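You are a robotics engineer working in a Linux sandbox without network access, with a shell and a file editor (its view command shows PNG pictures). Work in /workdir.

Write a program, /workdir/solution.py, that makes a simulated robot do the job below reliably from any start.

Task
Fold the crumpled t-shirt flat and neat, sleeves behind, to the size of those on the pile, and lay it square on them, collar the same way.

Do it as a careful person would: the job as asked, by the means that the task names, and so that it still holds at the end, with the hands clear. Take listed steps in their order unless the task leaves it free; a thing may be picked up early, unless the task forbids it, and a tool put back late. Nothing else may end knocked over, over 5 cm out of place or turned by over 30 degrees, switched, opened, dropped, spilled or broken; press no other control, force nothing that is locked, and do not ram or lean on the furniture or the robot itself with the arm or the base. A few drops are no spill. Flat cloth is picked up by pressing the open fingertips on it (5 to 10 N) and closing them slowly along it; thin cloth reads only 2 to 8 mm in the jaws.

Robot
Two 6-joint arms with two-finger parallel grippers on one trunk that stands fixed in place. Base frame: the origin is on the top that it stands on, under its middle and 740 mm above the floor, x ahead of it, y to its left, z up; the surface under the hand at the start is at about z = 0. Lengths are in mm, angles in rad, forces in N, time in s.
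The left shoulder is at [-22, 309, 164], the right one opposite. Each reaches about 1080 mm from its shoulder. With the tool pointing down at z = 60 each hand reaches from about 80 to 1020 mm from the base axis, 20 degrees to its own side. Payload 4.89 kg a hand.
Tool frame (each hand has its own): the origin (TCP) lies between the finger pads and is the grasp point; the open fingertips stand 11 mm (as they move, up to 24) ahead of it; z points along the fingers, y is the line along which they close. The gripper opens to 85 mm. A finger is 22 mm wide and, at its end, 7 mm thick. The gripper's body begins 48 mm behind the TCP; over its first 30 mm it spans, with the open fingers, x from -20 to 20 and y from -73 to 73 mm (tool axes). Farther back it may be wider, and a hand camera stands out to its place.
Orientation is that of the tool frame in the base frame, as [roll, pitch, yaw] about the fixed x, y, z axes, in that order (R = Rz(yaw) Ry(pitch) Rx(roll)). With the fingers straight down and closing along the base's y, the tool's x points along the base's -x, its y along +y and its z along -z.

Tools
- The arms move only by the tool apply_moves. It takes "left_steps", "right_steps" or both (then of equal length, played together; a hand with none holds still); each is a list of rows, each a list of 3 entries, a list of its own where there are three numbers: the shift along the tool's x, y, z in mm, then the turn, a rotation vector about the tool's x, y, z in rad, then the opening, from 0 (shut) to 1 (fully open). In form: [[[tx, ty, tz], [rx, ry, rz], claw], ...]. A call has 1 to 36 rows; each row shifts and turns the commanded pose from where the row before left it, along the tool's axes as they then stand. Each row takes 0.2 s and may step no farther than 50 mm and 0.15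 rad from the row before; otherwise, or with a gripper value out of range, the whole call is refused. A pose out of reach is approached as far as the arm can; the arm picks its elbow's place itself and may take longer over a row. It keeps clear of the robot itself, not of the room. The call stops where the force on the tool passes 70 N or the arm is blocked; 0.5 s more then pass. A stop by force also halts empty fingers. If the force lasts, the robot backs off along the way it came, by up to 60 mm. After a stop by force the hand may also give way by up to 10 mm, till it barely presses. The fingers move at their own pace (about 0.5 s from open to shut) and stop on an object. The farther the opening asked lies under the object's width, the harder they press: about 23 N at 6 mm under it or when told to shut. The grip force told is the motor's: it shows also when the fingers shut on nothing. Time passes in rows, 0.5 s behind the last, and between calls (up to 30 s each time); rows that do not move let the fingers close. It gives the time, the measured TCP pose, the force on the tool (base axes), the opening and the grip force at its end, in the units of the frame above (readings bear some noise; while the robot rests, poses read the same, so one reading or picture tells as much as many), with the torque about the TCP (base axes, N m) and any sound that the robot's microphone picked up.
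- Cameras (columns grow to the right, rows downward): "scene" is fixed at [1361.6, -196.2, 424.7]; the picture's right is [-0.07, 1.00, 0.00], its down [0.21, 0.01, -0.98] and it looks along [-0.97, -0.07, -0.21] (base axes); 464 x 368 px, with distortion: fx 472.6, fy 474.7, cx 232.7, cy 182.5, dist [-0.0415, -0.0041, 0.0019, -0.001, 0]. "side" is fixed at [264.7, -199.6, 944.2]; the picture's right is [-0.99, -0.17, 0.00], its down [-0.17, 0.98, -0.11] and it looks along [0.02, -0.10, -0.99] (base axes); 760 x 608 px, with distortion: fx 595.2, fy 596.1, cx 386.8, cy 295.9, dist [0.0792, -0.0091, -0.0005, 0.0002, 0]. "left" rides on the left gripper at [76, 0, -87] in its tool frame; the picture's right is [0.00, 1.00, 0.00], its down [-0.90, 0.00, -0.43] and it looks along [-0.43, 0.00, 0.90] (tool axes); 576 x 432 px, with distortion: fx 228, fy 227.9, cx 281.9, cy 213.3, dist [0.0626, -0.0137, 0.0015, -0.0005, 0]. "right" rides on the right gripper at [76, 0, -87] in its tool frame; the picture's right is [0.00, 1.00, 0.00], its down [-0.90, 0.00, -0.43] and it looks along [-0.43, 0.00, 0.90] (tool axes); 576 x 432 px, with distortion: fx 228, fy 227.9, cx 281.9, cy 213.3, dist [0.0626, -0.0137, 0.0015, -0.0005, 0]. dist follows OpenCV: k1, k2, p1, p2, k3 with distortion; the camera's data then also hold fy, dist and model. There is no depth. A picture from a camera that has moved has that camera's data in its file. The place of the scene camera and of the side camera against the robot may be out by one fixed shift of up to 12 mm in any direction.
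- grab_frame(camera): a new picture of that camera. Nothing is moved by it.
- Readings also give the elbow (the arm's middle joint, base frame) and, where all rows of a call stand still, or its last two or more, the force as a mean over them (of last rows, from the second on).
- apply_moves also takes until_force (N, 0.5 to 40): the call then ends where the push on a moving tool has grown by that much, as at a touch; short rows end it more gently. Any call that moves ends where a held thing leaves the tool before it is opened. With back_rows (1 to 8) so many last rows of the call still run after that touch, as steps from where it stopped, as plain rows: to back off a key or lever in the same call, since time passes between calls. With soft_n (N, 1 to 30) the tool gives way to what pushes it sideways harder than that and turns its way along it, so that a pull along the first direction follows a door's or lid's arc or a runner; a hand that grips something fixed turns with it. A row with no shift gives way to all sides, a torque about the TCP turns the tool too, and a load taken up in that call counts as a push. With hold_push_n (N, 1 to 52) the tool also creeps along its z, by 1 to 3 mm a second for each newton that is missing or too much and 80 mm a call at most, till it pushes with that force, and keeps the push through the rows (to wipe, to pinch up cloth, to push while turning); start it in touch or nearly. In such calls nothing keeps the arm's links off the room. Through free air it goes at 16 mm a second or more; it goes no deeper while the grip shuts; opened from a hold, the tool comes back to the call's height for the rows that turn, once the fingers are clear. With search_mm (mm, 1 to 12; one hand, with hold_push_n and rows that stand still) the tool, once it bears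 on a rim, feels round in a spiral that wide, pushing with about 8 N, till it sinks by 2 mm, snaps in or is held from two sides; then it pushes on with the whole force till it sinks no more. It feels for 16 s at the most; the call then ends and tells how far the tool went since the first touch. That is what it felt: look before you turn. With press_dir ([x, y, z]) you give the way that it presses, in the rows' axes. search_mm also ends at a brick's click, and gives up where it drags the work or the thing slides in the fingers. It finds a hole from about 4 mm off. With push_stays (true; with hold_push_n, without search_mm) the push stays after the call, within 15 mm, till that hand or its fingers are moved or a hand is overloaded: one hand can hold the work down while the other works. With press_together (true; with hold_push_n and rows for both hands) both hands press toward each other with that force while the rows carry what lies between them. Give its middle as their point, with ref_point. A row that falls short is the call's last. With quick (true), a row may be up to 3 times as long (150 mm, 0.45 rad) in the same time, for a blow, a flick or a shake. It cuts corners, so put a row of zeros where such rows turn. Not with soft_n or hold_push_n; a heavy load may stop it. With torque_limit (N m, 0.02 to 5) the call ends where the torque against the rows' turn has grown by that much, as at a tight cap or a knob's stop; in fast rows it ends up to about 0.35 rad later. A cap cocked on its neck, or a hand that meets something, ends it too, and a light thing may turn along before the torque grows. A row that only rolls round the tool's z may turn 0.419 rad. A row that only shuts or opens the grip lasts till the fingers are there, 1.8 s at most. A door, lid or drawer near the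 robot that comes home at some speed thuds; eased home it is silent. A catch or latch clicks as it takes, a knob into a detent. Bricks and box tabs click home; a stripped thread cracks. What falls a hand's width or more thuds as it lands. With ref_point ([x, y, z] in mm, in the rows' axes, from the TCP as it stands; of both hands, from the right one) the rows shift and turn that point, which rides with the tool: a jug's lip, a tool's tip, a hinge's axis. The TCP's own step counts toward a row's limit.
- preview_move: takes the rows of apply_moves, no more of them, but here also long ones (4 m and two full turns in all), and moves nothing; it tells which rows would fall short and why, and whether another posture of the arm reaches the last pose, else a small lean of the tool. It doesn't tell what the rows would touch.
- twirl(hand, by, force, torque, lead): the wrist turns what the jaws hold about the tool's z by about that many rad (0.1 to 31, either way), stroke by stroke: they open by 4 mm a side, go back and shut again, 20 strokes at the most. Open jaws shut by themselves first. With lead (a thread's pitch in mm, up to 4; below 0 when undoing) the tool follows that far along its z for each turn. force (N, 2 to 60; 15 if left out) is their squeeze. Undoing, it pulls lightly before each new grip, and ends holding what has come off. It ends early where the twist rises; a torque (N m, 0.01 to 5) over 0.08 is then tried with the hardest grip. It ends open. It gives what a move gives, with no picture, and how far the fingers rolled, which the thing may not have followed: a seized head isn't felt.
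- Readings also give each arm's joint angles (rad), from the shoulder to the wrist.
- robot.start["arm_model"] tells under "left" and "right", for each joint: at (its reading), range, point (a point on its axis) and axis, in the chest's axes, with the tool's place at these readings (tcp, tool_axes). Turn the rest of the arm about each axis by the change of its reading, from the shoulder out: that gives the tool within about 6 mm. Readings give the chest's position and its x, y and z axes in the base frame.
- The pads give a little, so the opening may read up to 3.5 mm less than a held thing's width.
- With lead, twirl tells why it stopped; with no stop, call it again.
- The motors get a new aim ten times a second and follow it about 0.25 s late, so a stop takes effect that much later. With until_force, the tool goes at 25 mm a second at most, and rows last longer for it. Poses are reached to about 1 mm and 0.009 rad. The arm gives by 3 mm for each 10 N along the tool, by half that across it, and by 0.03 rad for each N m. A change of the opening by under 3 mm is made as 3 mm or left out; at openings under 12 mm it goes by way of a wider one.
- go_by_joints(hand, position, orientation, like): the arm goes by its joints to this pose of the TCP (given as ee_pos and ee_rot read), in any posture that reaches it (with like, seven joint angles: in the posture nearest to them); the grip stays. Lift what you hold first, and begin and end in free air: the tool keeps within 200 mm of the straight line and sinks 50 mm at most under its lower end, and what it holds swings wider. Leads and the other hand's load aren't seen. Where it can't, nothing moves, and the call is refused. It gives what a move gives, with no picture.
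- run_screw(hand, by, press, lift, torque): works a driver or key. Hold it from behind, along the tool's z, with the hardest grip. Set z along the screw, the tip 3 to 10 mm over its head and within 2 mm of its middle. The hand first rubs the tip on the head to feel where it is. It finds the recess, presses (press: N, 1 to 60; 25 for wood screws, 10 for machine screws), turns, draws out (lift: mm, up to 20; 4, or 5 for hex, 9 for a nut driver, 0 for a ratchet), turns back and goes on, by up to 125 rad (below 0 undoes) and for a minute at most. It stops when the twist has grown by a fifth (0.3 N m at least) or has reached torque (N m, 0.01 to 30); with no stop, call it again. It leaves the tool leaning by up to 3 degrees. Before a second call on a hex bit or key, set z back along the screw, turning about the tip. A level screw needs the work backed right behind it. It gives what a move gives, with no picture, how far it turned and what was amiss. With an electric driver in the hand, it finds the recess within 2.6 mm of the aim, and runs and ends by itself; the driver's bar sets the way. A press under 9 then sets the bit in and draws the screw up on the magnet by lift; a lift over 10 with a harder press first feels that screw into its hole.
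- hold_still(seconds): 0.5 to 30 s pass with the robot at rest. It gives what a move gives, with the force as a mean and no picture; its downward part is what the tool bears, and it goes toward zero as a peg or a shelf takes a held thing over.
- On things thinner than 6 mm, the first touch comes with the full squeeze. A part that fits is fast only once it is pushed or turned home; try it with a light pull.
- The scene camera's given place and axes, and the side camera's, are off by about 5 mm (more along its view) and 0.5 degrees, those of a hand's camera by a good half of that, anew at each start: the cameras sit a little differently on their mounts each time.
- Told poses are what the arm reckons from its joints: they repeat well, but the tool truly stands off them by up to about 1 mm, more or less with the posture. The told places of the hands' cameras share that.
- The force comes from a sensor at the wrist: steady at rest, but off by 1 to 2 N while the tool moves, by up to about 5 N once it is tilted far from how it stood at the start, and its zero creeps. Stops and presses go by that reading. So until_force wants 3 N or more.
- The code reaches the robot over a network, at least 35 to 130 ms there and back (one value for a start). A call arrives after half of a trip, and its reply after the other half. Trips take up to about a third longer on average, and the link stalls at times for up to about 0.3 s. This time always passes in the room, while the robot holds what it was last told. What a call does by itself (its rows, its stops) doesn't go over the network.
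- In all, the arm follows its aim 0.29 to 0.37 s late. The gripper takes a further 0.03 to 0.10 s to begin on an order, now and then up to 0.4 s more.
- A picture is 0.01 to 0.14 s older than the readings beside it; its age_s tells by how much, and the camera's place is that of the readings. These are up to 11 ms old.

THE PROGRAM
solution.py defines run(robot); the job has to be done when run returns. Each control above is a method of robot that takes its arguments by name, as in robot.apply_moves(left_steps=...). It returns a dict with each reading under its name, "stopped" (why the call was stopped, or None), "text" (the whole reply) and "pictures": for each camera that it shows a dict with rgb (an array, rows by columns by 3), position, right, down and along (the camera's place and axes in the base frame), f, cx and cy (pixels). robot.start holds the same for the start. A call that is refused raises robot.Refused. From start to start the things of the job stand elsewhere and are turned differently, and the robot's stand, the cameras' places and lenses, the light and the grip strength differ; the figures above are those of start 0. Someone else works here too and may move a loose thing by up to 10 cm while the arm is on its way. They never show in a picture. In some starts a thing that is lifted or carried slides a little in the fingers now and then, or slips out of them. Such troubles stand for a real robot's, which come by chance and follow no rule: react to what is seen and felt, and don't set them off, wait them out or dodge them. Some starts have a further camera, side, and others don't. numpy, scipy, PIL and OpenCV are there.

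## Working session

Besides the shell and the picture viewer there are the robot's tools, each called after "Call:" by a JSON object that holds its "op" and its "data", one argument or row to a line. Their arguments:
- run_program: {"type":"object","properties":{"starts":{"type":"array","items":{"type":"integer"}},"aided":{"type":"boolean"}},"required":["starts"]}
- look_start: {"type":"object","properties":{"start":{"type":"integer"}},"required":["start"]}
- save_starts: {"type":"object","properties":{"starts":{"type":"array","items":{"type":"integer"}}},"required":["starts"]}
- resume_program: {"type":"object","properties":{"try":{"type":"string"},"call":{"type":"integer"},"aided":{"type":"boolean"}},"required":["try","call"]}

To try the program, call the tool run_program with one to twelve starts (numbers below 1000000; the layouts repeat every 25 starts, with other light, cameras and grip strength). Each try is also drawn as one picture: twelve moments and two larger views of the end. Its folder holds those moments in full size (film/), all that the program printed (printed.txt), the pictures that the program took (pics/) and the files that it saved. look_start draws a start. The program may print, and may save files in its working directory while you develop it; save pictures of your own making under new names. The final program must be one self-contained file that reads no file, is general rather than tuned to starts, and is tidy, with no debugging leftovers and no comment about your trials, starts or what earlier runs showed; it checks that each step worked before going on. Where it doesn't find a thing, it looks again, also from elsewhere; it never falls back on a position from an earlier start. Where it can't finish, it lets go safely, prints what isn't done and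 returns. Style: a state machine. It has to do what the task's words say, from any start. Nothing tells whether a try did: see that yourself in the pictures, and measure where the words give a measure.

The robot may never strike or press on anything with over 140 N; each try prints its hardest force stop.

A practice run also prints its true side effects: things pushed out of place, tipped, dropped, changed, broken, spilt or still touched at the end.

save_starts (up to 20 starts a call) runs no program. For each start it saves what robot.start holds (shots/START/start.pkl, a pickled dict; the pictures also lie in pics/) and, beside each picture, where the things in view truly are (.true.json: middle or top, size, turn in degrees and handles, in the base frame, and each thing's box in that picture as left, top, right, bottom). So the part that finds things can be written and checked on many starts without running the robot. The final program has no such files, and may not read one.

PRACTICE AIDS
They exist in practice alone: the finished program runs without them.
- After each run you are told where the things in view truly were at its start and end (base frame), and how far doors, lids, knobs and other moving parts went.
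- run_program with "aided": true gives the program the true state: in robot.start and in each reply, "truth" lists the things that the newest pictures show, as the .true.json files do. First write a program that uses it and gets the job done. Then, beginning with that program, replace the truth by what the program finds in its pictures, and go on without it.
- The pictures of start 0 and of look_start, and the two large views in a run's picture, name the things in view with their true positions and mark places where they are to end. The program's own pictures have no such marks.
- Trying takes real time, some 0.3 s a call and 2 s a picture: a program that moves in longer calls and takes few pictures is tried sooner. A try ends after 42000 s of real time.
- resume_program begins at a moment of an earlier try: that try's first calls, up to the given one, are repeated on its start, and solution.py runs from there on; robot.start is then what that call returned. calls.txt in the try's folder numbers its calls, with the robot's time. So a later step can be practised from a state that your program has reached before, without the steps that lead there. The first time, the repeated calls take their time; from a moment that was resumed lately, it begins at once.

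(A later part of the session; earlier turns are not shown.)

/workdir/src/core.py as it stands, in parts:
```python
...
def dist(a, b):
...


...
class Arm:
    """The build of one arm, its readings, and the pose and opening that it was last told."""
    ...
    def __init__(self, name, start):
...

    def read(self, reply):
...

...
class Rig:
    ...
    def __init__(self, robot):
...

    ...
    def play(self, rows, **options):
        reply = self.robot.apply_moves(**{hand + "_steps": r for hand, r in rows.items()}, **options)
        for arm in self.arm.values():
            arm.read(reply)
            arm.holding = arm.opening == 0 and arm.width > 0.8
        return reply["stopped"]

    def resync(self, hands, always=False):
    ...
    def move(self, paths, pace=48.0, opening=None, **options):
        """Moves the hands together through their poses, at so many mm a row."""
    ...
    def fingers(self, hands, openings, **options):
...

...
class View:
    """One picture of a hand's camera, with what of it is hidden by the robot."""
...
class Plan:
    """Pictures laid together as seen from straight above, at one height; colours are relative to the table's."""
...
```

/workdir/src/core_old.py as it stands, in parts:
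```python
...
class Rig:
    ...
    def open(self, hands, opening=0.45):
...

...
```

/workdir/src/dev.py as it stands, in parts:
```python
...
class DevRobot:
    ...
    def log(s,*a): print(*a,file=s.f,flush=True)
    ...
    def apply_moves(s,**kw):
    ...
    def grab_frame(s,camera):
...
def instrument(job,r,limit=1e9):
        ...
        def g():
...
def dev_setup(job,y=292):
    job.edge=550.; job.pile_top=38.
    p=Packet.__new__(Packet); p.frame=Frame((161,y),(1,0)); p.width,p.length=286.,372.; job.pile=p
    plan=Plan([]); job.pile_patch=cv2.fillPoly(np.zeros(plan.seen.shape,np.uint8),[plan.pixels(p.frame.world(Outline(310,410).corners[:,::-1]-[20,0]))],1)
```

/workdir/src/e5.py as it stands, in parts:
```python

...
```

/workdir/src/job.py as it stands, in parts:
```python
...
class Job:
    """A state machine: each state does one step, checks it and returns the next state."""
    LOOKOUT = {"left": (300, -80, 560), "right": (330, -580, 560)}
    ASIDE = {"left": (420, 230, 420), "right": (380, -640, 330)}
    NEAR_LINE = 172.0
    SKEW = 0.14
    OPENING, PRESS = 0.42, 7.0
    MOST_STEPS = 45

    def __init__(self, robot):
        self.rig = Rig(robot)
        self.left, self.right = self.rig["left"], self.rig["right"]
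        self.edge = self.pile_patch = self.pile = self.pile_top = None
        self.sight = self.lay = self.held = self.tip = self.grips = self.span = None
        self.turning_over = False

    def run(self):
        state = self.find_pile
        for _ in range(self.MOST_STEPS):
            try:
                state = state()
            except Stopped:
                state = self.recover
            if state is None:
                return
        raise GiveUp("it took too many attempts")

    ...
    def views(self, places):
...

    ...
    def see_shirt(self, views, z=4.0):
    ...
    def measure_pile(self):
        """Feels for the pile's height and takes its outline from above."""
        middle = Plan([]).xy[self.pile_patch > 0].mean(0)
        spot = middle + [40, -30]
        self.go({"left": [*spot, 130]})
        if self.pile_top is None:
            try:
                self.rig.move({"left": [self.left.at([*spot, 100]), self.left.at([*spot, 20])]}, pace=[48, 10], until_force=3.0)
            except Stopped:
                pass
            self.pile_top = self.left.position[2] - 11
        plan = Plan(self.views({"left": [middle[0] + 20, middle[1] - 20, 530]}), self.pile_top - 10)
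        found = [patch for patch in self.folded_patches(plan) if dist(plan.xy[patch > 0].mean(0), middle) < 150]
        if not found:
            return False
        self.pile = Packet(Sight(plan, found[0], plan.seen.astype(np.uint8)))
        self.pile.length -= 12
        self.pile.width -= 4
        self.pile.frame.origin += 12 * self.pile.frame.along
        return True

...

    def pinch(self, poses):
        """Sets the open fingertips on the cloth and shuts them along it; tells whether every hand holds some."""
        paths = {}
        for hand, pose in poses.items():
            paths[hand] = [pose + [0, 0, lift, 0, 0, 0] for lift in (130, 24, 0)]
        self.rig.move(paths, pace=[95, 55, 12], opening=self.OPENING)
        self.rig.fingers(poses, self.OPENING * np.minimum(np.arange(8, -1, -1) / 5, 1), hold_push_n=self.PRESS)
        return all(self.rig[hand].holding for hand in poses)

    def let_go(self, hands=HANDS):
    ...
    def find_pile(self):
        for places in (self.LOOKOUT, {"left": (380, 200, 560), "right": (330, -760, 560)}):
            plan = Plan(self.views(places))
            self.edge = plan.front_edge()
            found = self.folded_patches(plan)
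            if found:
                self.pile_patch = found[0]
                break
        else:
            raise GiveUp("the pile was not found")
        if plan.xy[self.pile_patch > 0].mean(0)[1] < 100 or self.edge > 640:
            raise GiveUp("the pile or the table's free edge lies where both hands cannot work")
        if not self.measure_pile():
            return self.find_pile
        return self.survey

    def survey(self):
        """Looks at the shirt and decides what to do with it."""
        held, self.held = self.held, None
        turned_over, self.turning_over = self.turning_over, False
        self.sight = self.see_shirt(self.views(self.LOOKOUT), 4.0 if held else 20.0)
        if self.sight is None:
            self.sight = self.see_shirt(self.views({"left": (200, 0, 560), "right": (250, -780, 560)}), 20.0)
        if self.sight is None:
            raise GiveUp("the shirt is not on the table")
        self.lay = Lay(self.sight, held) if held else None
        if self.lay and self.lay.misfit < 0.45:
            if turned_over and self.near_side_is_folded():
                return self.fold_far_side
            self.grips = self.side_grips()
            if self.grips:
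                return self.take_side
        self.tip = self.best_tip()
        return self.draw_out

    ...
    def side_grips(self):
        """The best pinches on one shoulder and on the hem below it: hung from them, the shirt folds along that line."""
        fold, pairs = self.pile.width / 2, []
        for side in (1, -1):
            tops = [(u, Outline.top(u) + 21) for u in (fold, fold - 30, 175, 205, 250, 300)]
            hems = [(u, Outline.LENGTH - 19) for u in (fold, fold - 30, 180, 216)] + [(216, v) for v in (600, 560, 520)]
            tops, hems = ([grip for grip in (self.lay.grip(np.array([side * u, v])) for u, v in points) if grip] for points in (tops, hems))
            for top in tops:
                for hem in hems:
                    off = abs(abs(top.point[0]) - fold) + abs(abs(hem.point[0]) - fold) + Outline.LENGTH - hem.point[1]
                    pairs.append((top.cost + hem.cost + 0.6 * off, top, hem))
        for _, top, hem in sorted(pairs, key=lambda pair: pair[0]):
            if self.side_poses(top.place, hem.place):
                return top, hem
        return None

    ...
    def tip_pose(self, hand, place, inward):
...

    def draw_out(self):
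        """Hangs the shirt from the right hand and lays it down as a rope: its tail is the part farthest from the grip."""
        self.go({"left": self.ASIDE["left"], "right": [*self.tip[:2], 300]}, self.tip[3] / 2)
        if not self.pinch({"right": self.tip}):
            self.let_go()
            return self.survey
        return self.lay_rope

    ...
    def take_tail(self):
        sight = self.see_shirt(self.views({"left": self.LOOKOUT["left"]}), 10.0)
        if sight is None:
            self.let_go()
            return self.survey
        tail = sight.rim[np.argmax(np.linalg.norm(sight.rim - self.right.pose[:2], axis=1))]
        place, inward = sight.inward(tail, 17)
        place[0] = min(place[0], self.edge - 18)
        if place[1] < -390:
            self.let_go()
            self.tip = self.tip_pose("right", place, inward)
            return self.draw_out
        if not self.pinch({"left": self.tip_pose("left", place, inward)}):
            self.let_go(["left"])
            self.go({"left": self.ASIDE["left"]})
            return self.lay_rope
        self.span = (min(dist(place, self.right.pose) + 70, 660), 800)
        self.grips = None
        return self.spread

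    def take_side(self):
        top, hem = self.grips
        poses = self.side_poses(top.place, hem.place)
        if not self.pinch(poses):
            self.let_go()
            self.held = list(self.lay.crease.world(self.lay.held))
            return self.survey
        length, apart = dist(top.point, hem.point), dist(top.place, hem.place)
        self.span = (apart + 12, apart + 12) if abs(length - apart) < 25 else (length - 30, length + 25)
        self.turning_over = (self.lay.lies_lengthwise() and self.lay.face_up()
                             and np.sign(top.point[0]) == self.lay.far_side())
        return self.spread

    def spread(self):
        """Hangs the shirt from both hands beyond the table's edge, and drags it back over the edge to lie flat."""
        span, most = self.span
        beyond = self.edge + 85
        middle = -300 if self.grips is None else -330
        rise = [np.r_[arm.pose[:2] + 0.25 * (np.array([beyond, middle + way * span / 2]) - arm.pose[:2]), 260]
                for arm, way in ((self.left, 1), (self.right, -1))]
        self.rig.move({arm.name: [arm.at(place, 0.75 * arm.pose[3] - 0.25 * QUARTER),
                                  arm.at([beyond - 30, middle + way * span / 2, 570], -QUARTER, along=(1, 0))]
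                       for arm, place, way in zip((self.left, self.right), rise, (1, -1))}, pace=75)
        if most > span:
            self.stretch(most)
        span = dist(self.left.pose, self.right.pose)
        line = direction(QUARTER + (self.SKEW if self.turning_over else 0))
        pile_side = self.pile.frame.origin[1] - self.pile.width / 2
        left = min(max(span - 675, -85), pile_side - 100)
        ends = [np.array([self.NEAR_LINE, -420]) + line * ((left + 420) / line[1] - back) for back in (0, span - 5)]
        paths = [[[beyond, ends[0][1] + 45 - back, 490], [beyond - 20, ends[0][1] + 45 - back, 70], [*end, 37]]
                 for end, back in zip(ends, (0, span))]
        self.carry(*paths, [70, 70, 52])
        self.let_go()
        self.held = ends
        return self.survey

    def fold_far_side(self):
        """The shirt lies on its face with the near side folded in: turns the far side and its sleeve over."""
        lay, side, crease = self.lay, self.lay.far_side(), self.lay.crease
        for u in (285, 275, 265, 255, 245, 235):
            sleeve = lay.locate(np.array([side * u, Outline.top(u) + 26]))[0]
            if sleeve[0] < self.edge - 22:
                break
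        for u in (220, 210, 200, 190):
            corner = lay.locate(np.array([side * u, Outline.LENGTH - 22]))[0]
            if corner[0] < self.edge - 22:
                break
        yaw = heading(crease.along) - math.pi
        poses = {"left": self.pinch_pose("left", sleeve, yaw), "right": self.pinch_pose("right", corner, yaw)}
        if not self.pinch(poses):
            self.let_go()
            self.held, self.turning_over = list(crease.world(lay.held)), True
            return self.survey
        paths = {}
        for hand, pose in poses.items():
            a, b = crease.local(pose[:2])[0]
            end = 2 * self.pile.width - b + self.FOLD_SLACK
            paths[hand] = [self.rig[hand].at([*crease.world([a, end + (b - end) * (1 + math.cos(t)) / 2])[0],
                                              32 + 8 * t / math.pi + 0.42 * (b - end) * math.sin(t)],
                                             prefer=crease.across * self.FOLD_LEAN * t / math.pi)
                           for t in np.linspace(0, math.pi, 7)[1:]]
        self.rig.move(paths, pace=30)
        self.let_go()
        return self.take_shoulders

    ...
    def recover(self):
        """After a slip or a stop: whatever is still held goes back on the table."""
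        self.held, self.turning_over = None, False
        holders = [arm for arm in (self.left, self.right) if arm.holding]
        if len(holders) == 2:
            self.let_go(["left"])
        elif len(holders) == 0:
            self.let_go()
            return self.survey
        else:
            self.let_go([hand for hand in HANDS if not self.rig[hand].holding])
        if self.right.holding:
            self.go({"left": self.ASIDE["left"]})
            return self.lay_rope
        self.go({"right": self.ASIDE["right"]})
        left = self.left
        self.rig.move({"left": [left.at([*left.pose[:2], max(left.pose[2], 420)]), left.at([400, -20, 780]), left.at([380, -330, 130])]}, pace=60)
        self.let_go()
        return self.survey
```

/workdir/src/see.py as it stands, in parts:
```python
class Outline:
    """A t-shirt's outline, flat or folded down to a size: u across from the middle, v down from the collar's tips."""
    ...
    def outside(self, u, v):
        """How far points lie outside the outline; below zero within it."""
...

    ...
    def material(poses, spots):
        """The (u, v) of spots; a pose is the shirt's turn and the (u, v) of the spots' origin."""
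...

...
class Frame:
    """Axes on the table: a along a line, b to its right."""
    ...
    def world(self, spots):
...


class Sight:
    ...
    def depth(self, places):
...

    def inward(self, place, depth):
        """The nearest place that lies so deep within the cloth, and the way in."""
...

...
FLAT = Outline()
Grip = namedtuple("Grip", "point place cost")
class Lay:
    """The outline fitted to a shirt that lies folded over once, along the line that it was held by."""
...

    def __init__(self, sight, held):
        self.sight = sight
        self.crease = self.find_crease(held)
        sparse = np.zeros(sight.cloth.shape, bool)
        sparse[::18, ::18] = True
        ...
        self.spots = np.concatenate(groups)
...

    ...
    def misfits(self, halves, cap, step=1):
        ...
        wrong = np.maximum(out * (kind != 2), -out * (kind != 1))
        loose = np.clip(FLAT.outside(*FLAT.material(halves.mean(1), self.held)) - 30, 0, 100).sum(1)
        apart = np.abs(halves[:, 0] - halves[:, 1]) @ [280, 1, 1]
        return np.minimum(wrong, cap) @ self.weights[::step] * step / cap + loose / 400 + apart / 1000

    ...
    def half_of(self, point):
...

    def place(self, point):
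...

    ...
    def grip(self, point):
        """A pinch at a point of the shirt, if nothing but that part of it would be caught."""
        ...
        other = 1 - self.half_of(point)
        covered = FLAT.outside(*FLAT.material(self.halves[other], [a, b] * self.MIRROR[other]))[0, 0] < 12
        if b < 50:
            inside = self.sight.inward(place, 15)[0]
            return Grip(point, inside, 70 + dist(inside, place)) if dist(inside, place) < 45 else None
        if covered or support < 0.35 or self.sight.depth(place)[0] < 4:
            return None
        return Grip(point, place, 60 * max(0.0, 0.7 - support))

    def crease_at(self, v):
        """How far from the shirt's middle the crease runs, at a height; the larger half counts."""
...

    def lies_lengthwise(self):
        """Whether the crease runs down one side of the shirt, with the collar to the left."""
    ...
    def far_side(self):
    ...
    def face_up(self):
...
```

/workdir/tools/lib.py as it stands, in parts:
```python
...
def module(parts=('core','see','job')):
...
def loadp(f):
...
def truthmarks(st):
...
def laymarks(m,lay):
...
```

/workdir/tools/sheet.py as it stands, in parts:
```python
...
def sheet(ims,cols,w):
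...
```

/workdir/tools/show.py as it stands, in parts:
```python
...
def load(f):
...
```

View /workdir/view/a.png

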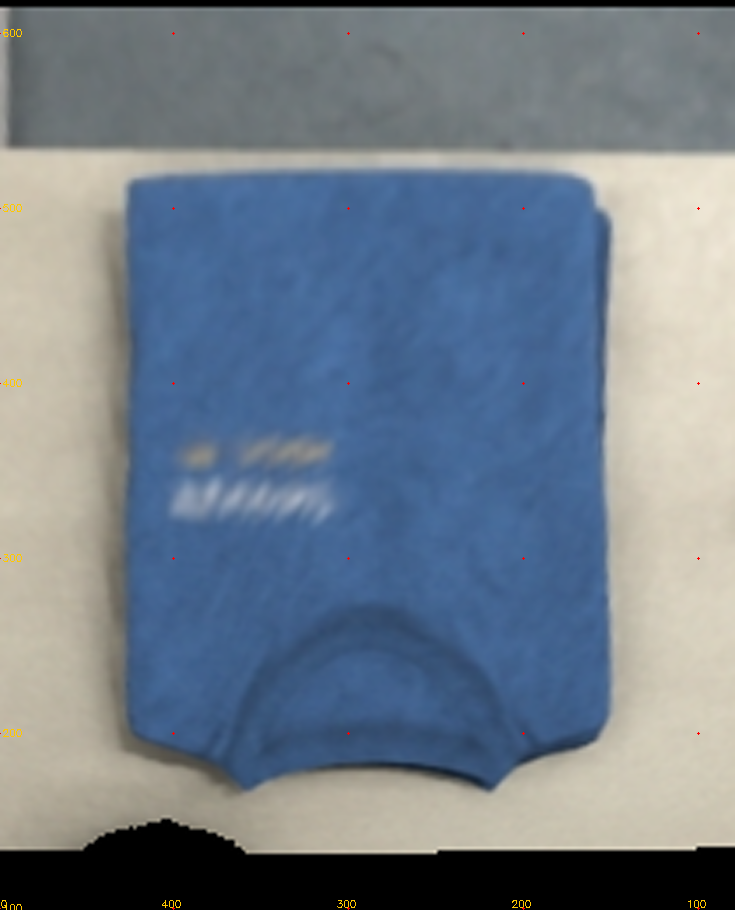

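```bash
cd /workdir; python3 - <<'E'
s=open('src/job.py').read()
s=s.replace('''        self.pile.length -= 12
        self.pile.width -= 4
        self.pile.frame.origin += 12 * self.pile.frame.along
''','').replace("self.pile_top - 10)","0.4 * self.pile_top)")
s=s.replace('''            plan = Plan(self.views(places))
            self.edge''','''            plan = Plan(self.views(places), 0.0)
            self.edge''')
s=s.replace('''    def run(self):
        state = self.find_pile
''','''    def run(self, state=None):
        state = state or self.find_pile
''')
open('src/job.py','w').write(s)
s=open('src/dev.py').read()
s=s.replace("Frame((161,y),(1,0)); p.width,p.length=286.,372.","Frame((163,y),(1,0)); p.width,p.length=279.,363.")
open('src/dev.py','w').write(s)
E
cat > src/e7.py <<'E'

def run(robot):
    r=DevRobot(robot); r.log(time.ctime()); r.limit=70
    job=Job(r); dev_setup(job); rig=job.rig
    for a in rig.arm.values(): a.opening=0.42
    job.held=[np.array([172.,-18]),np.array([172.,-669])]
    go=job.go
    def go1(*a,**k): job.go=go
    job.go=go1
    st=job.stretch
    def st2(most):
        st(most); r.grab_frame(camera='scene'); r.grab_frame(camera='right')
    job.stretch=st2
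    instrument(job,r,limit=62)
    try: job.run(job.survey)
    except (Enough,GiveUp) as e: r.log('END',repr(e))
    except Exception:
        import traceback; r.log(traceback.format_exc()); print('crash')
    r.log(time.ctime())
E
sed -i 's/r.limit=70/r.limit=80/' src/e7.py
cat src/core.py src/see.py src/job.py src/dev.py src/e5.py > solution.py; python3 tools/mock.py 3 | tail -30;  cat src/core.py src/see.py src/job.py src/dev.py src/e7.py > solution.py
```

```text
  POLE 98 spread (20, 'left', [125.0, -85.0, 37.0])
  POLE 99 spread (20, 'left', [125.0, -85.0, 37.0])
  ARMS 125 take_shoulders (34, 11, [139.0, -86.0, 191.0], [364.0, -93.0, 191.0])
  POLE 125 take_shoulders (20, 'left', [125.0, -87.0, 42.0])
  POLE 129 take_shoulders (21, 'left', [125.0, -87.0, 30.0])
  ARMS 134 stack (38, 2, [165.0, -87.0, 150.0], [407.0, -53.0, 150.0])
start 3 sim time 145
```

Call:
{"op": "resume_program", "data": {
  "try": "008_start12",
  "call": 24,
  "aided": true
}}

```text
start 12: the program ran to its end; ended at 74 s after 14 calls; force stops 0; side effects: none; picture: runs/011_start12/film.png
truly, at the start (base frame, mm): blue work t-shirt middle [338.0, -174.0, 16.0], its own corners (two of the hem, then the upper outer ends) [[384.0, -154.0, 36.0], [284.0, -84.0, 38.0], [278.0, -179.0, 35.0], [417.0, -192.0, 43.0]], the middle of its top edge [256.0, -280.0, 35.0], 30% lying open
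truly, at the end (base frame, mm): blue work t-shirt middle [326.0, -344.0, 2.0], its own corners (two of the hem, then the upper outer ends) [[487.0, -698.0, 6.0], [203.0, -674.0, 2.0], [359.0, -189.0, 8.0], [571.0, -171.0, -87.0]], the middle of its top edge [288.0, -39.0, 2.0], 71% lying open
```

```bash
cd /workdir; d=$(ls -dt runs/* | head -1); echo $d; cut -c1-200 $d/log.txt; python3 tools/show.py 2 700 $d/v0*.jpg $d/*spread*.pkl
```

```text
runs/011_start12
Tue Dec 29 02:55:41 2026
-- survey at call 0
#1 pic 1 left survey ([[530, -415, 5], [295, -743, 2], [513, -555, 11], [179, -40, 22], [400, -207, 2]], 0.53)
#2 pic 2 right survey ([[530, -415, 5], [295, -743, 2], [513, -555, 11], [179, -40, 22], [400, -207, 2]], 0.53)
   halves [[0.92, 72.0, 312.0], [0.89, 46.0, 290.0]]
   1 t=51.7 survey>take_side mis 0.25 lw False up True cr 339 382
-- take_side at call 2
#3 [   38] t=55.6 take_side n=12  L[449 -331 29] w35.6 F[0.0 0.1 0.5] R[321 -684 30] w35.6 F[0.2 1.3 0.1] 
#4 [  142] t=58.6 take_side n=9 push L[449 -332 27] w2.9 F[-1.2 1.5 7.2] R[321 -685 27] w2.9 F[0.9 0.3 7.9] 
-- spread at call 4
#5 [  284] t=62.2 spread n=10  L[605 -55 566] w2.9 F[-0.1 -1.7 -1.2] R[606 -606 567] w2.9 F[0.2 0.1 -0.8] 
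#6 [  339] t=64.0 spread n=1  L[606 -30 566] w2.9 F[0.2 -2.3 -1.3] R[606 -630 567] w2.9 F[0.3 1.3 -0.4] 
#7 [  370] t=65.0 spread n=1  L[606 -27 566] w2.9 F[-0.1 -3.0 -0.9] R[606 -634 567] w2.9 F[-0.2 1.6 -1.0] 
#8 pic 3 scene spread ([[625, -665, 232], [585, -623, 448], [665, -141, 363], [615, -138, 65], [612, 1, 420]], 0.12)
#9 pic 4 right spread ([[625, -665, 232], [584, -623, 448], [664, -141, 363], [615, -138, 65], [612, 1, 420]], 0.12)
#10 [  498] t=69.5 spread n=18  L[171 -68 34] w2.9 F[0.8 -0.6 0.9] R[172 -668 34] w2.9 F[0.1 1.6 0.6] 
#11 [  541] t=70.7 spread n=1  L[171 -68 33] w35.6 F[0.3 0.0 0.2] R[172 -669 35] w35.6 F[0.0 1.6 -0.5] 
-- survey at call 11
#12 [  597] t=73.6 survey n=11  L[301 -80 556] w35.6 F[-0.4 0.1 -0.7] R[330 -581 557] w35.6 F[-0.6 0.5 -0.2] 
#13 pic 5 left survey ([[487, -698, 6], [203, -674, 2], [359, -189, 8], [571, -171, -87], [288, -39, 2]], 0.71)
#14 pic 6 right survey ([[487, -698, 6], [203, -674, 2], [359, -189, 8], [571, -171, -87], [288, -39, 2]], 0.71)
   halves [[0.02, 143.0, 363.0], [0.02, 143.0, 363.0]]
   2 t=73.6 survey>take_side mis 0.15 lw True up False cr 149 137
END Enough()
Tue Dec 29 03:05:42 2026
```

View /workdir/view/a.png

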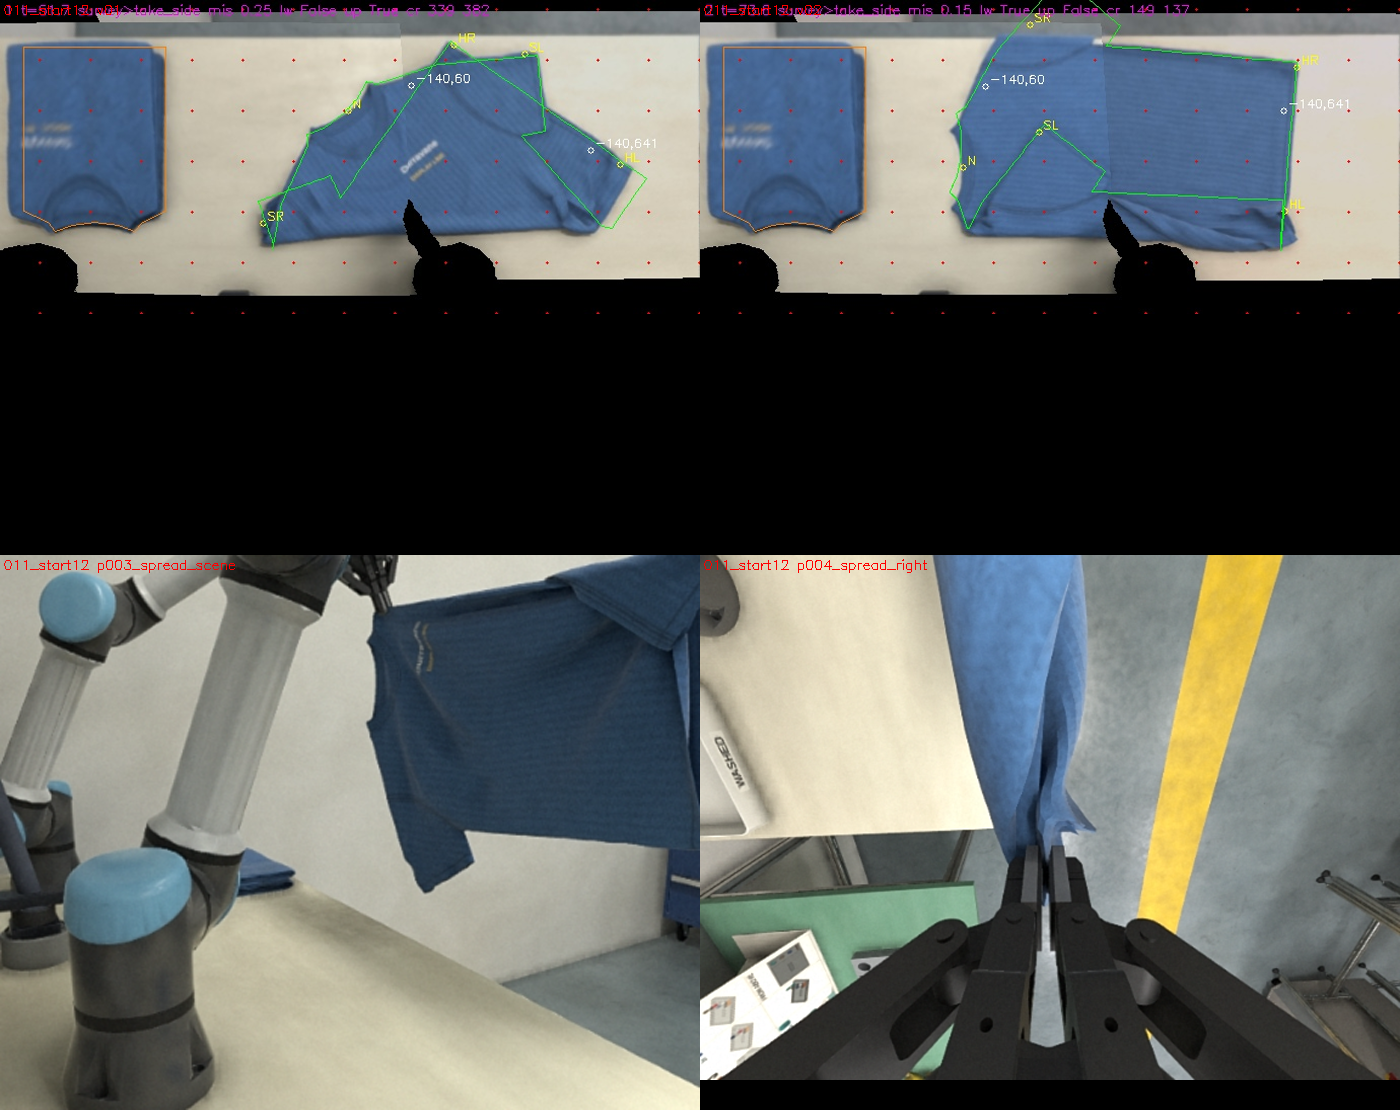

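```bash
cd /workdir; python3 - <<'E'
s=open('src/core.py').read()
s=s.replace('''        reply = self.robot.apply_moves(**{hand + "_steps": r for hand, r in rows.items()}, **options)
        for arm in self.arm.values():
            arm.read(reply)
            arm.holding = arm.opening == 0 and arm.width > 0.8
        return reply["stopped"]
''','''        """Runs one call; returns why it failed, if it did."""
        holders = [arm for arm in self.arm.values() if arm.holding and arm.opening == 0]
        reply = self.robot.apply_moves(**{hand + "_steps": r for hand, r in rows.items()}, **options)
        for arm in self.arm.values():
            arm.read(reply)
            arm.holding = arm.opening == 0 and arm.width > 1.15
        return reply["stopped"] or (None if all(arm.holding for arm in holders) else "the cloth slipped out")
''')
open('src/core.py','w').write(s)

s=open('src/see.py').read()
s=s.replace('''    def __init__(self, sight, held):
        self.sight = sight
''','''    def __init__(self, sight, held, points=None):
        """held are the places where the hands let go, points the (u, v) that they held, if known."""
        self.sight, self.points = sight, points
''')
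s=s.replace('''        loose = np.clip(FLAT.outside(*FLAT.material(halves.mean(1), self.held)) - 30, 0, 100).sum(1)
''','''        u, v = FLAT.material(halves.mean(1), self.held)
        off = FLAT.outside(u, v) if self.points is None else np.hypot(u - self.points[:, 0], v - self.points[:, 1]) - 15
        loose = np.clip(off - 30, 0, 100).sum(1)
''')
s=s.replace('''        self.sight, self.points = sight, points
''','''        self.sight, self.points = sight, None if points is None else np.abs(points)
''')
s=s.replace('''        if b < 50:
            inside = self.sight.inward(place, 15)[0]
            return Grip(point, inside, 70 + dist(inside, place)) if dist(inside, place) < 45 else None
        if covered or support < 0.35 or self.sight.depth(place)[0] < 4:
            return None
        return Grip(point, place, 60 * max(0.0, 0.7 - support))
''','''        if b < 40 or covered or support < 0.35 or self.sight.depth(place)[0] < 4:
            return None
        return Grip(point, place, 60 * max(0.0, 0.7 - support))

    def end_grips(self):
        """Pinches at the two ends of the crease, where the hands let go."""
        points = np.array(FLAT.material(self.halves.mean(0), self.held))[:, 0].T
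        return [Grip(point, self.sight.inward(place, 12)[0], 90.0) for point, place in zip(points, self.crease.world(self.held))]

    def outer_side_is_far(self, shoulder, hem):
        """Whether the part beyond the line between two pinches lies to the right of the way from hem to shoulder."""
        half = self.half_of(shoulder.point)
        return (half == 0) == (shoulder.point[0] < 0)
''')
open('src/see.py','w').write(s)

s=open('src/job.py').read()
s=s.replace('''    def pinch(self, poses):
        """Sets the open fingertips on the cloth and shuts them along it; tells whether every hand holds some."""
        paths = {}
        for hand, pose in poses.items():
            paths[hand] = [pose + [0, 0, lift, 0, 0, 0] for lift in (130, 24, 0)]
        self.rig.move(paths, pace=[95, 55, 12], opening=self.OPENING)
        self.rig.fingers(poses, self.OPENING * np.minimum(np.arange(8, -1, -1) / 5, 1), hold_push_n=self.PRESS)
        return all(self.rig[hand].holding for hand in poses)
''','''    def pinch(self, poses, least=TWO_LAYERS):
        """Presses the open fingertips on the cloth and shuts them along it, again where they catch too little."""
        hands, opening = list(poses), self.OPENING
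        self.rig.move({hand: [pose + [0, 0, lift, 0, 0, 0] for lift in (130, 24, 0)] for hand, pose in poses.items()},
                      pace=[95, 55, 12], opening=opening)
        for attempt in range(3):
            if attempt:
                opening += 0.1
                self.rig.move({hand: [poses[hand] + [0, 0, lift, 0, 0, 0] for lift in (14, 14, 14, -2)] for hand in hands},
                              pace=16, opening=opening)
            self.rig.fingers(hands, opening * np.minimum(np.arange(8, -1, -1) / 5, 1), hold_push_n=self.PRESS + attempt)
            hands = [hand for hand in hands if self.rig[hand].width < least]
            if not hands:
                break
        return all(self.rig[hand].holding for hand in poses)
''')
s=s.replace("    OPENING, PRESS = 0.42, 7.0\n","    OPENING, PRESS, TWO_LAYERS = 0.42, 7.0, 2.55\n")
s=s.replace("self.turning_over = False\n\n    def run","self.flap_on_top = False\n\n    def run")
s=s.replace('''        turned_over, self.turning_over = self.turning_over, False
''','''        flap_on_top, self.flap_on_top = self.flap_on_top, False
''')
s=s.replace('''        self.lay = Lay(self.sight, held) if held else None
        if self.lay and self.lay.misfit < 0.45:
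            if turned_over and''','''        self.lay = Lay(self.sight, *held) if held else None
        if self.lay and self.lay.misfit < 0.5:
            if flap_on_top and''')
s=s.replace('''            for top in tops:
''','''            for grip in self.lay.end_grips():
                if dist(grip.point, (side * Outline.HALF, Outline.LENGTH)) < 75:
                    hems.append(grip)
                elif side * grip.point[0] > 100 and grip.point[1] < Outline.top(grip.point[0]) + 50:
                    tops.append(grip)
            for top in tops:
''')
s=s.replace('''            self.held = list(self.lay.crease.world(self.lay.held))
            return self.survey
        length''','''            self.held = self.lay.crease.world(self.lay.held), self.lay.points
            return self.survey
        length''')
s=s.replace('''        self.span = (apart + 12, apart + 12) if abs(length - apart) < 25 else (length - 30, length + 25)
        self.turning_over = (self.lay.lies_lengthwise() and self.lay.face_up()
                             and np.sign(top.point[0]) == self.lay.far_side())
''','''        self.span = (apart + 12, apart + 30) if abs(length - apart) < 25 else (length - 5, length + 45)
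        self.flap_on_top = self.lay.outer_side_is_far(top, hem)
''')
s=s.replace("self.SKEW if self.turning_over else 0","self.SKEW if self.flap_on_top else 0")
s=s.replace("        self.held = ends\n","        self.held = ends, self.grips and [grip.point for grip in self.grips]\n")
s=s.replace("self.held, self.turning_over = list(crease.world(lay.held)), True","self.held, self.flap_on_top = (crease.world(lay.held), lay.points), True")
s=s.replace("            self.held = list(self.lay.crease.world(self.lay.held))\n","            self.held = self.lay.crease.world(self.lay.held), self.lay.points\n")
s=s.replace("self.held, self.turning_over = None, False","self.held, self.flap_on_top = None, False")
s=s.replace('''self.pinch({"right": self.tip})''','''self.pinch({"right": self.tip}, 2.0)''').replace('''self.pinch({"left": self.tip_pose("left", place, inward)})''','''self.pinch({"left": self.tip_pose("left", place, inward)}, 2.0)''')
open('src/job.py','w').write(s)
E
grep -n turning_over src/*.py
cat > tools/t13.py <<'E'
import sys; sys.path.insert(0,'tools')
from lib import *
m=module(('core','see','job','dev'))
cases=[('008_start0',7,[(173,33),(173,-669)],None),('008_start8',7,[(173,33),(173,-669)],None),('008_start6',7,[(173,-10),(173,-669)],None),('008_start1',None,[(173,-10),(173,-669)],None),
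('008_start12',7,[(172,-18),(172,-669)],None),('008_start6',17,[(173,-86),(172,-634)],[(-136,58),(-180,641)]),('008_start10',15,[(172,-66),(173,-670)],[(-136,58),(-136,641)]),('011_start12',5,[(171,-68),(172,-668)],[(-140,60),(-140,641)]),('008_start4',None,[(173,30),(173,-669)],None)]
ims=[]
d=pickle.load(open('shots/0/start.pkl','rb'))
for run,n,held,pts in cases:
    fs=sorted(glob.glob(f'runs/{run}/p*survey*')); fs=[f for f in fs if int(f.split('/p')[1][:3]) in (n,n+1)] if n else fs[2:4] if '1' in run[-1] else fs[4:6]
    for f in fs:
        p=loadp(f); p['state'].setdefault('arm_model',d['arm_model'])
    V=[]
    for f in fs:
        p=loadp(f); st={**d,**p['state']}; V.append(m.View(p,p['camera'],{h:m.Arm(h,st) for h in m.HANDS}))
    job=m.Job(type('R',(),{'start':st})); m.dev_setup(job)
    job.sight=job.see_shirt(V); job.lay=lay=m.Lay(job.sight,np.array(held,float),pts); g=job.side_grips()
    mk=truthmarks(st)+laymarks(m,lay)+[(f'{q.point[0]:.0f},{q.point[1]:.0f}',q.place,(255,255,255)) for q in g or ()]
    far=None
    if g:
        t=g[0]; o=lay.place(t.point+[np.sign(t.point[0])*5,0])-lay.place(t.point); dn=lay.place(t.point)-lay.place(t.point+[0,5]); far=(lay.outer_side_is_far(*g),o@(dn[::-1]*[1,-1])>0)
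    ims.append(top(job.sight.plan,mk,1.0,f'{run} {lay.misfit:.2f} {far}',box=(50,620,-850,200)))
cv2.imwrite('view/a.png',sheet(ims,3,600))
E
python3 tools/t13.py
```

```text
(no output)
```

View /workdir/view/a.png

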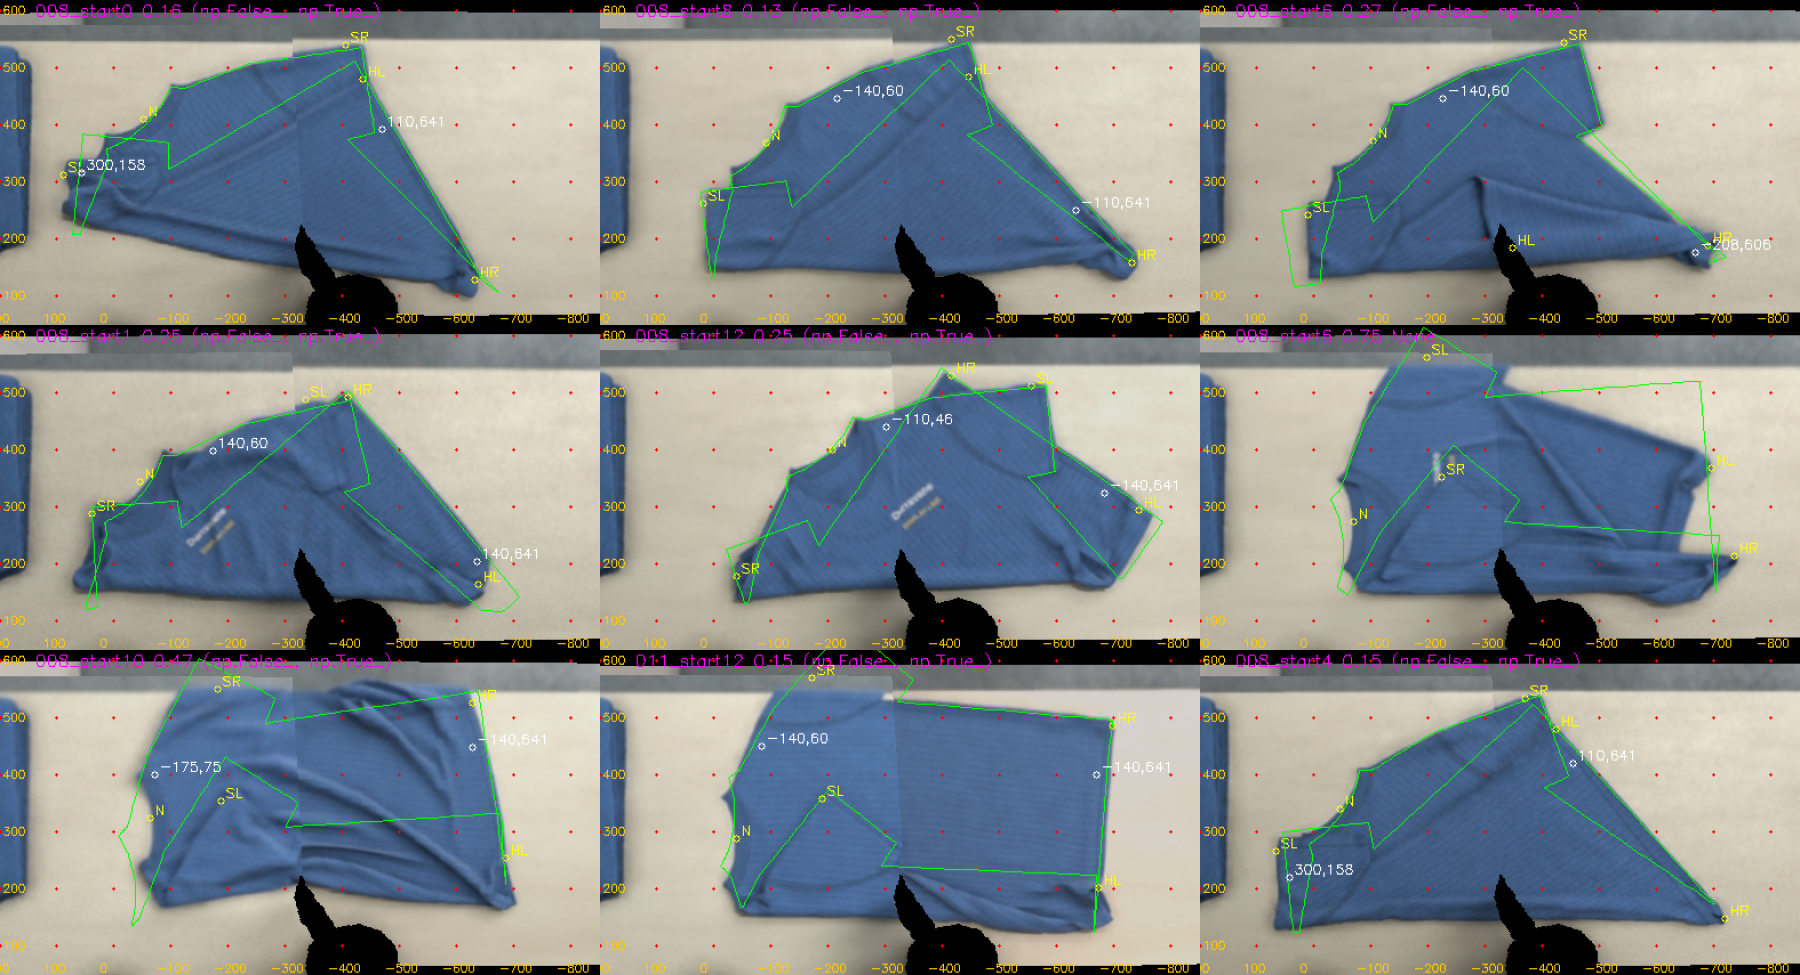

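```bash
cd /workdir; python3 - <<'E'
s=open('src/see.py').read()
a=s.index('    def outer_side_is_far'); b=s.index('    def crease_at')
s=s[:a]+'''    def sleeve_is_right_of(self, shoulder):
        """Whether the sleeve lies to the right of a point on its shoulder, looking from the hem."""
        return (self.half_of(shoulder) == 0) == (shoulder[0] > 0)

'''+s[b:]
s=s.replace('''        covered = FLAT.outside(*FLAT.material(self.halves[other], [a, b] * self.MIRROR[other]))[0, 0] < 12
        if b < 40 or covered or support < 0.35 or self.sight.depth(place)[0] < 4:
            return None
        return Grip(point, place, 60 * max(0.0, 0.7 - support))
''','''        clear = FLAT.outside(*FLAT.material(self.halves[other], [a, b] * self.MIRROR[other]))[0, 0]
        if b < 40 or clear < -6 or support < 0.35 or self.sight.depth(place)[0] < 4:
            return None
        return Grip(point, place, 60 * max(0.0, 0.7 - support) + 0.7 * max(0.0, 16 - clear))
''')
open('src/see.py','w').write(s)
s=open('src/job.py').read()
s=s.replace("self.lay.outer_side_is_far(top, hem)","self.lay.sleeve_is_right_of(top.point)")
open('src/job.py','w').write(s)
E
sed -i 's/lay.outer_side_is_far(\*g)/lay.sleeve_is_right_of(t.point)/' tools/t13.py; sed -i "s/^cv2.imwrite/    print(run,far,g)\ncv2.imwrite/" tools/t13.py; python3 tools/t13.py | cut -c1-250
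cat > src/e7.py <<'E'

def run(robot):
    r=DevRobot(robot); r.log(time.ctime()); r.limit=150
    job=Job(r); dev_setup(job); rig=job.rig
    for a in rig.arm.values(): a.opening=0.42
    job.held=np.array([[172.,-18],[172.,-669]]),None
    go=job.go
    def go1(*a,**k): job.go=go
    job.go=go1
    job.strip_is_neat=lambda: True
    job.measure_pile=lambda: True
    def hanging():
        for c in ('right','left','scene'): r.grab_frame(camera=c)
    job.hanging=hanging
    inspect=job.inspect
    def inspect2():
        inspect(); r.grab_frame(camera='scene')
    job.inspect=inspect2
    let_go=job.let_go
    def let_go2(*a):
        if r.tag in('fold_far_side','stack'): hanging()
        let_go(*a)
    job.let_go=let_go2
    instrument(job,r,limit=62)
    try: job.run(job.survey)
    except (Enough,GiveUp) as e: r.log('END',repr(e))
    except Exception:
        import traceback; r.log(traceback.format_exc()); print('crash')
    r.log(time.ctime())
E
cat src/core.py src/see.py src/job.py src/dev.py src/e5.py > solution.py; python3 tools/mock.py 3 | tail -3; grep -E "^--|Error" /tmp/mock3/log.txt | tr '\n' ' ';  cat src/core.py src/see.py src/job.py src/dev.py src/e7.py > solution.py
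```

```text
008_start0 (np.True_, np.True_) (Grip(point=array([-139.5       ,   59.57522124]), place=array([ 466.00084669, -188.80086429]), cost=0.0), Grip(point=array([-109.5,  641. ]), place=array([ 203.6425036 , -580.58133527]), cost=np.float32(10.412499)))
008_start8 (np.True_, np.True_) (Grip(point=array([-139.5       ,   59.57522124]), place=array([ 446.65096512, -216.4498469 ]), cost=0.0), Grip(point=array([-139.5,  641. ]), place=array([ 228.50057355, -655.2203995 ]), cost=np.float64(9.701796771520
008_start6 (np.True_, np.True_) (Grip(point=array([-139.5       ,   59.57522124]), place=array([ 446.82411668, -225.73696553]), cost=0.0), Grip(point=array([-207.97035,  605.73083], dtype=float32), place=array([ 176., -668.]), cost=90.0))
008_start1 (np.True_, np.True_) (Grip(point=array([139.5       ,  59.57522124]), place=array([ 397.15376934, -173.15734346]), cost=np.float64(0.47393063139451463)), Grip(point=array([139.5, 641. ]), place=array([ 204.05512242, -635.40504315]), cost=n
008_start12 (np.True_, np.True_) (Grip(point=array([-139.5       ,   59.57522124]), place=array([ 450.207199  , -333.23498616]), cost=np.float32(11.025)), Grip(point=array([-139.5,  641. ]), place=array([ 323.82000335, -683.77988826]), cost=0.0))
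008_start6 None None
008_start10 (np.True_, np.True_) (Grip(point=array([-175.        ,   75.28318584]), place=array([399.97525385, -71.64546983]), cost=np.float64(11.50206482696271)), Grip(point=array([-139.5,  641. ]), place=array([ 447.08367352, -628.54223757]), cost=
011_start12 (np.True_, np.True_) (Grip(point=array([-139.5       ,   59.57522124]), place=array([450.08456792, -83.76572495]), cost=np.float64(1.8748799991173026)), Grip(point=array([-139.5,  641. ]), place=array([ 400.51874394, -670.99494501]), cost
008_start4 (np.True_, np.True_) (Grip(point=array([-139.5       ,   59.57522124]), place=array([ 423.41794664, -165.37832793]), cost=0.0), Grip(point=array([-139.5,  641. ]), place=array([ 232.00354133, -621.99590366]), cost=np.float64(12.14839328892
  POLE 128 take_shoulders (21, 'left', [125.0, -87.0, 30.0])
  ARMS 133 stack (36, 2, [165.0, -87.0, 150.0], [405.0, -52.0, 150.0])
start 3 sim time 145
-- find_pile at call 0 -- survey at call 7 -- draw_out at call 10 -- lay_rope at call 13 -- take_tail at call 15 -- spread at call 19 -- survey at call 25 -- take_side at call 28 -- spread at call 30 -- survey at call 33 -- take_side at call 36 -- spread at call 38 -- survey at call 41 -- take_side at call 44 -- spread at call 46 -- survey at call 49 -- fold_far_side at call 52 -- take_shoulders at call 56 -- stack at call 65 -- inspect at call 77 
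```

```bash
cd /workdir; python3 - <<'E'
s=open('src/see.py').read()
s=s.replace("if b < 40 or clear < -6 or support","if b < 40 or clear < (-6 if point[1] < 200 else 14) or support")
open('src/see.py','w').write(s)
E
python3 tools/t13.py | cut -c1-250 | sed 's/array//g; s/np.float[0-9]*//g; s/  */ /g'; cat src/core.py src/see.py src/job.py src/dev.py src/e7.py > solution.py
```

```text
008_start0 (np.True_, np.True_) (Grip(point=([-139.5 , 59.57522124]), place=([ 466.00084669, -188.80086429]), cost=0.0), Grip(point=([-229.06667, 654.3386 ], dtype=float32), place=([ 114., -622.]), cost=90.0))
008_start8 (np.True_, np.True_) (Grip(point=([-139.5 , 59.57522124]), place=([ 446.65096512, -216.4498469 ]), cost=0.0), Grip(point=([-198.83955, 600.3332 ], dtype=float32), place=([ 162., -670.]), cost=90.0))
008_start6 (np.True_, np.True_) (Grip(point=([-139.5 , 59.57522124]), place=([ 446.82411668, -225.73696553]), cost=0.0), Grip(point=([-207.97035, 605.73083], dtype=float32), place=([ 176., -668.]), cost=90.0))
008_start1 (np.True_, np.True_) (Grip(point=([139.5 , 59.57522124]), place=([ 397.15376934, -173.15734346]), cost=(0.47393063139451463)), Grip(point=([139.5, 641. ]), place=([ 204.05512242, -635.40504315]), cost=n
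008_start12 (np.True_, np.True_) (Grip(point=([-139.5 , 59.57522124]), place=([ 450.207199 , -333.23498616]), cost=(11.025)), Grip(point=([-139.5, 641. ]), place=([ 323.82000335, -683.77988826]), cost=0.0))
008_start6 None None
008_start10 (np.True_, np.True_) (Grip(point=([-175. , 75.28318584]), place=([399.97525385, -71.64546983]), cost=(11.50206482696271)), Grip(point=([-139.5, 641. ]), place=([ 447.08367352, -628.54223757]), cost=
011_start12 (np.True_, np.True_) (Grip(point=([-139.5 , 59.57522124]), place=([450.08456792, -83.76572495]), cost=(1.8748799991173026)), Grip(point=([-139.5, 641. ]), place=([ 400.51874394, -670.99494501]), cost
008_start4 (np.True_, np.True_) (Grip(point=([-139.5 , 59.57522124]), place=([ 423.41794664, -165.37832793]), cost=0.0), Grip(point=([-215.89314, 625.6105 ], dtype=float32), place=([ 152., -670.]), cost=90.0))
```

Call:
{"op": "resume_program", "data": {
  "try": "008_start12",
  "call": 24,
  "aided": true
}}

```text
start 12: the program ran to its end; ended at 126 s after 40 calls; force stops 0; side effects: none; picture: runs/012_start12/film.png
truly, at the start (base frame, mm): blue work t-shirt middle [338.0, -174.0, 16.0], its own corners (two of the hem, then the upper outer ends) [[384.0, -154.0, 36.0], [284.0, -84.0, 38.0], [278.0, -179.0, 35.0], [417.0, -192.0, 43.0]], the middle of its top edge [256.0, -280.0, 35.0], 30% lying open
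truly, at the end (base frame, mm): blue work t-shirt middle [328.0, 298.0, 57.0], its own corners (two of the hem, then the upper outer ends) [[200.0, 272.0, 51.0], [188.0, 345.0, 41.0], [349.0, 306.0, 50.0], [284.0, 221.0, 55.0]], the middle of its top edge [260.0, 317.0, 76.0], 24% lying open
```

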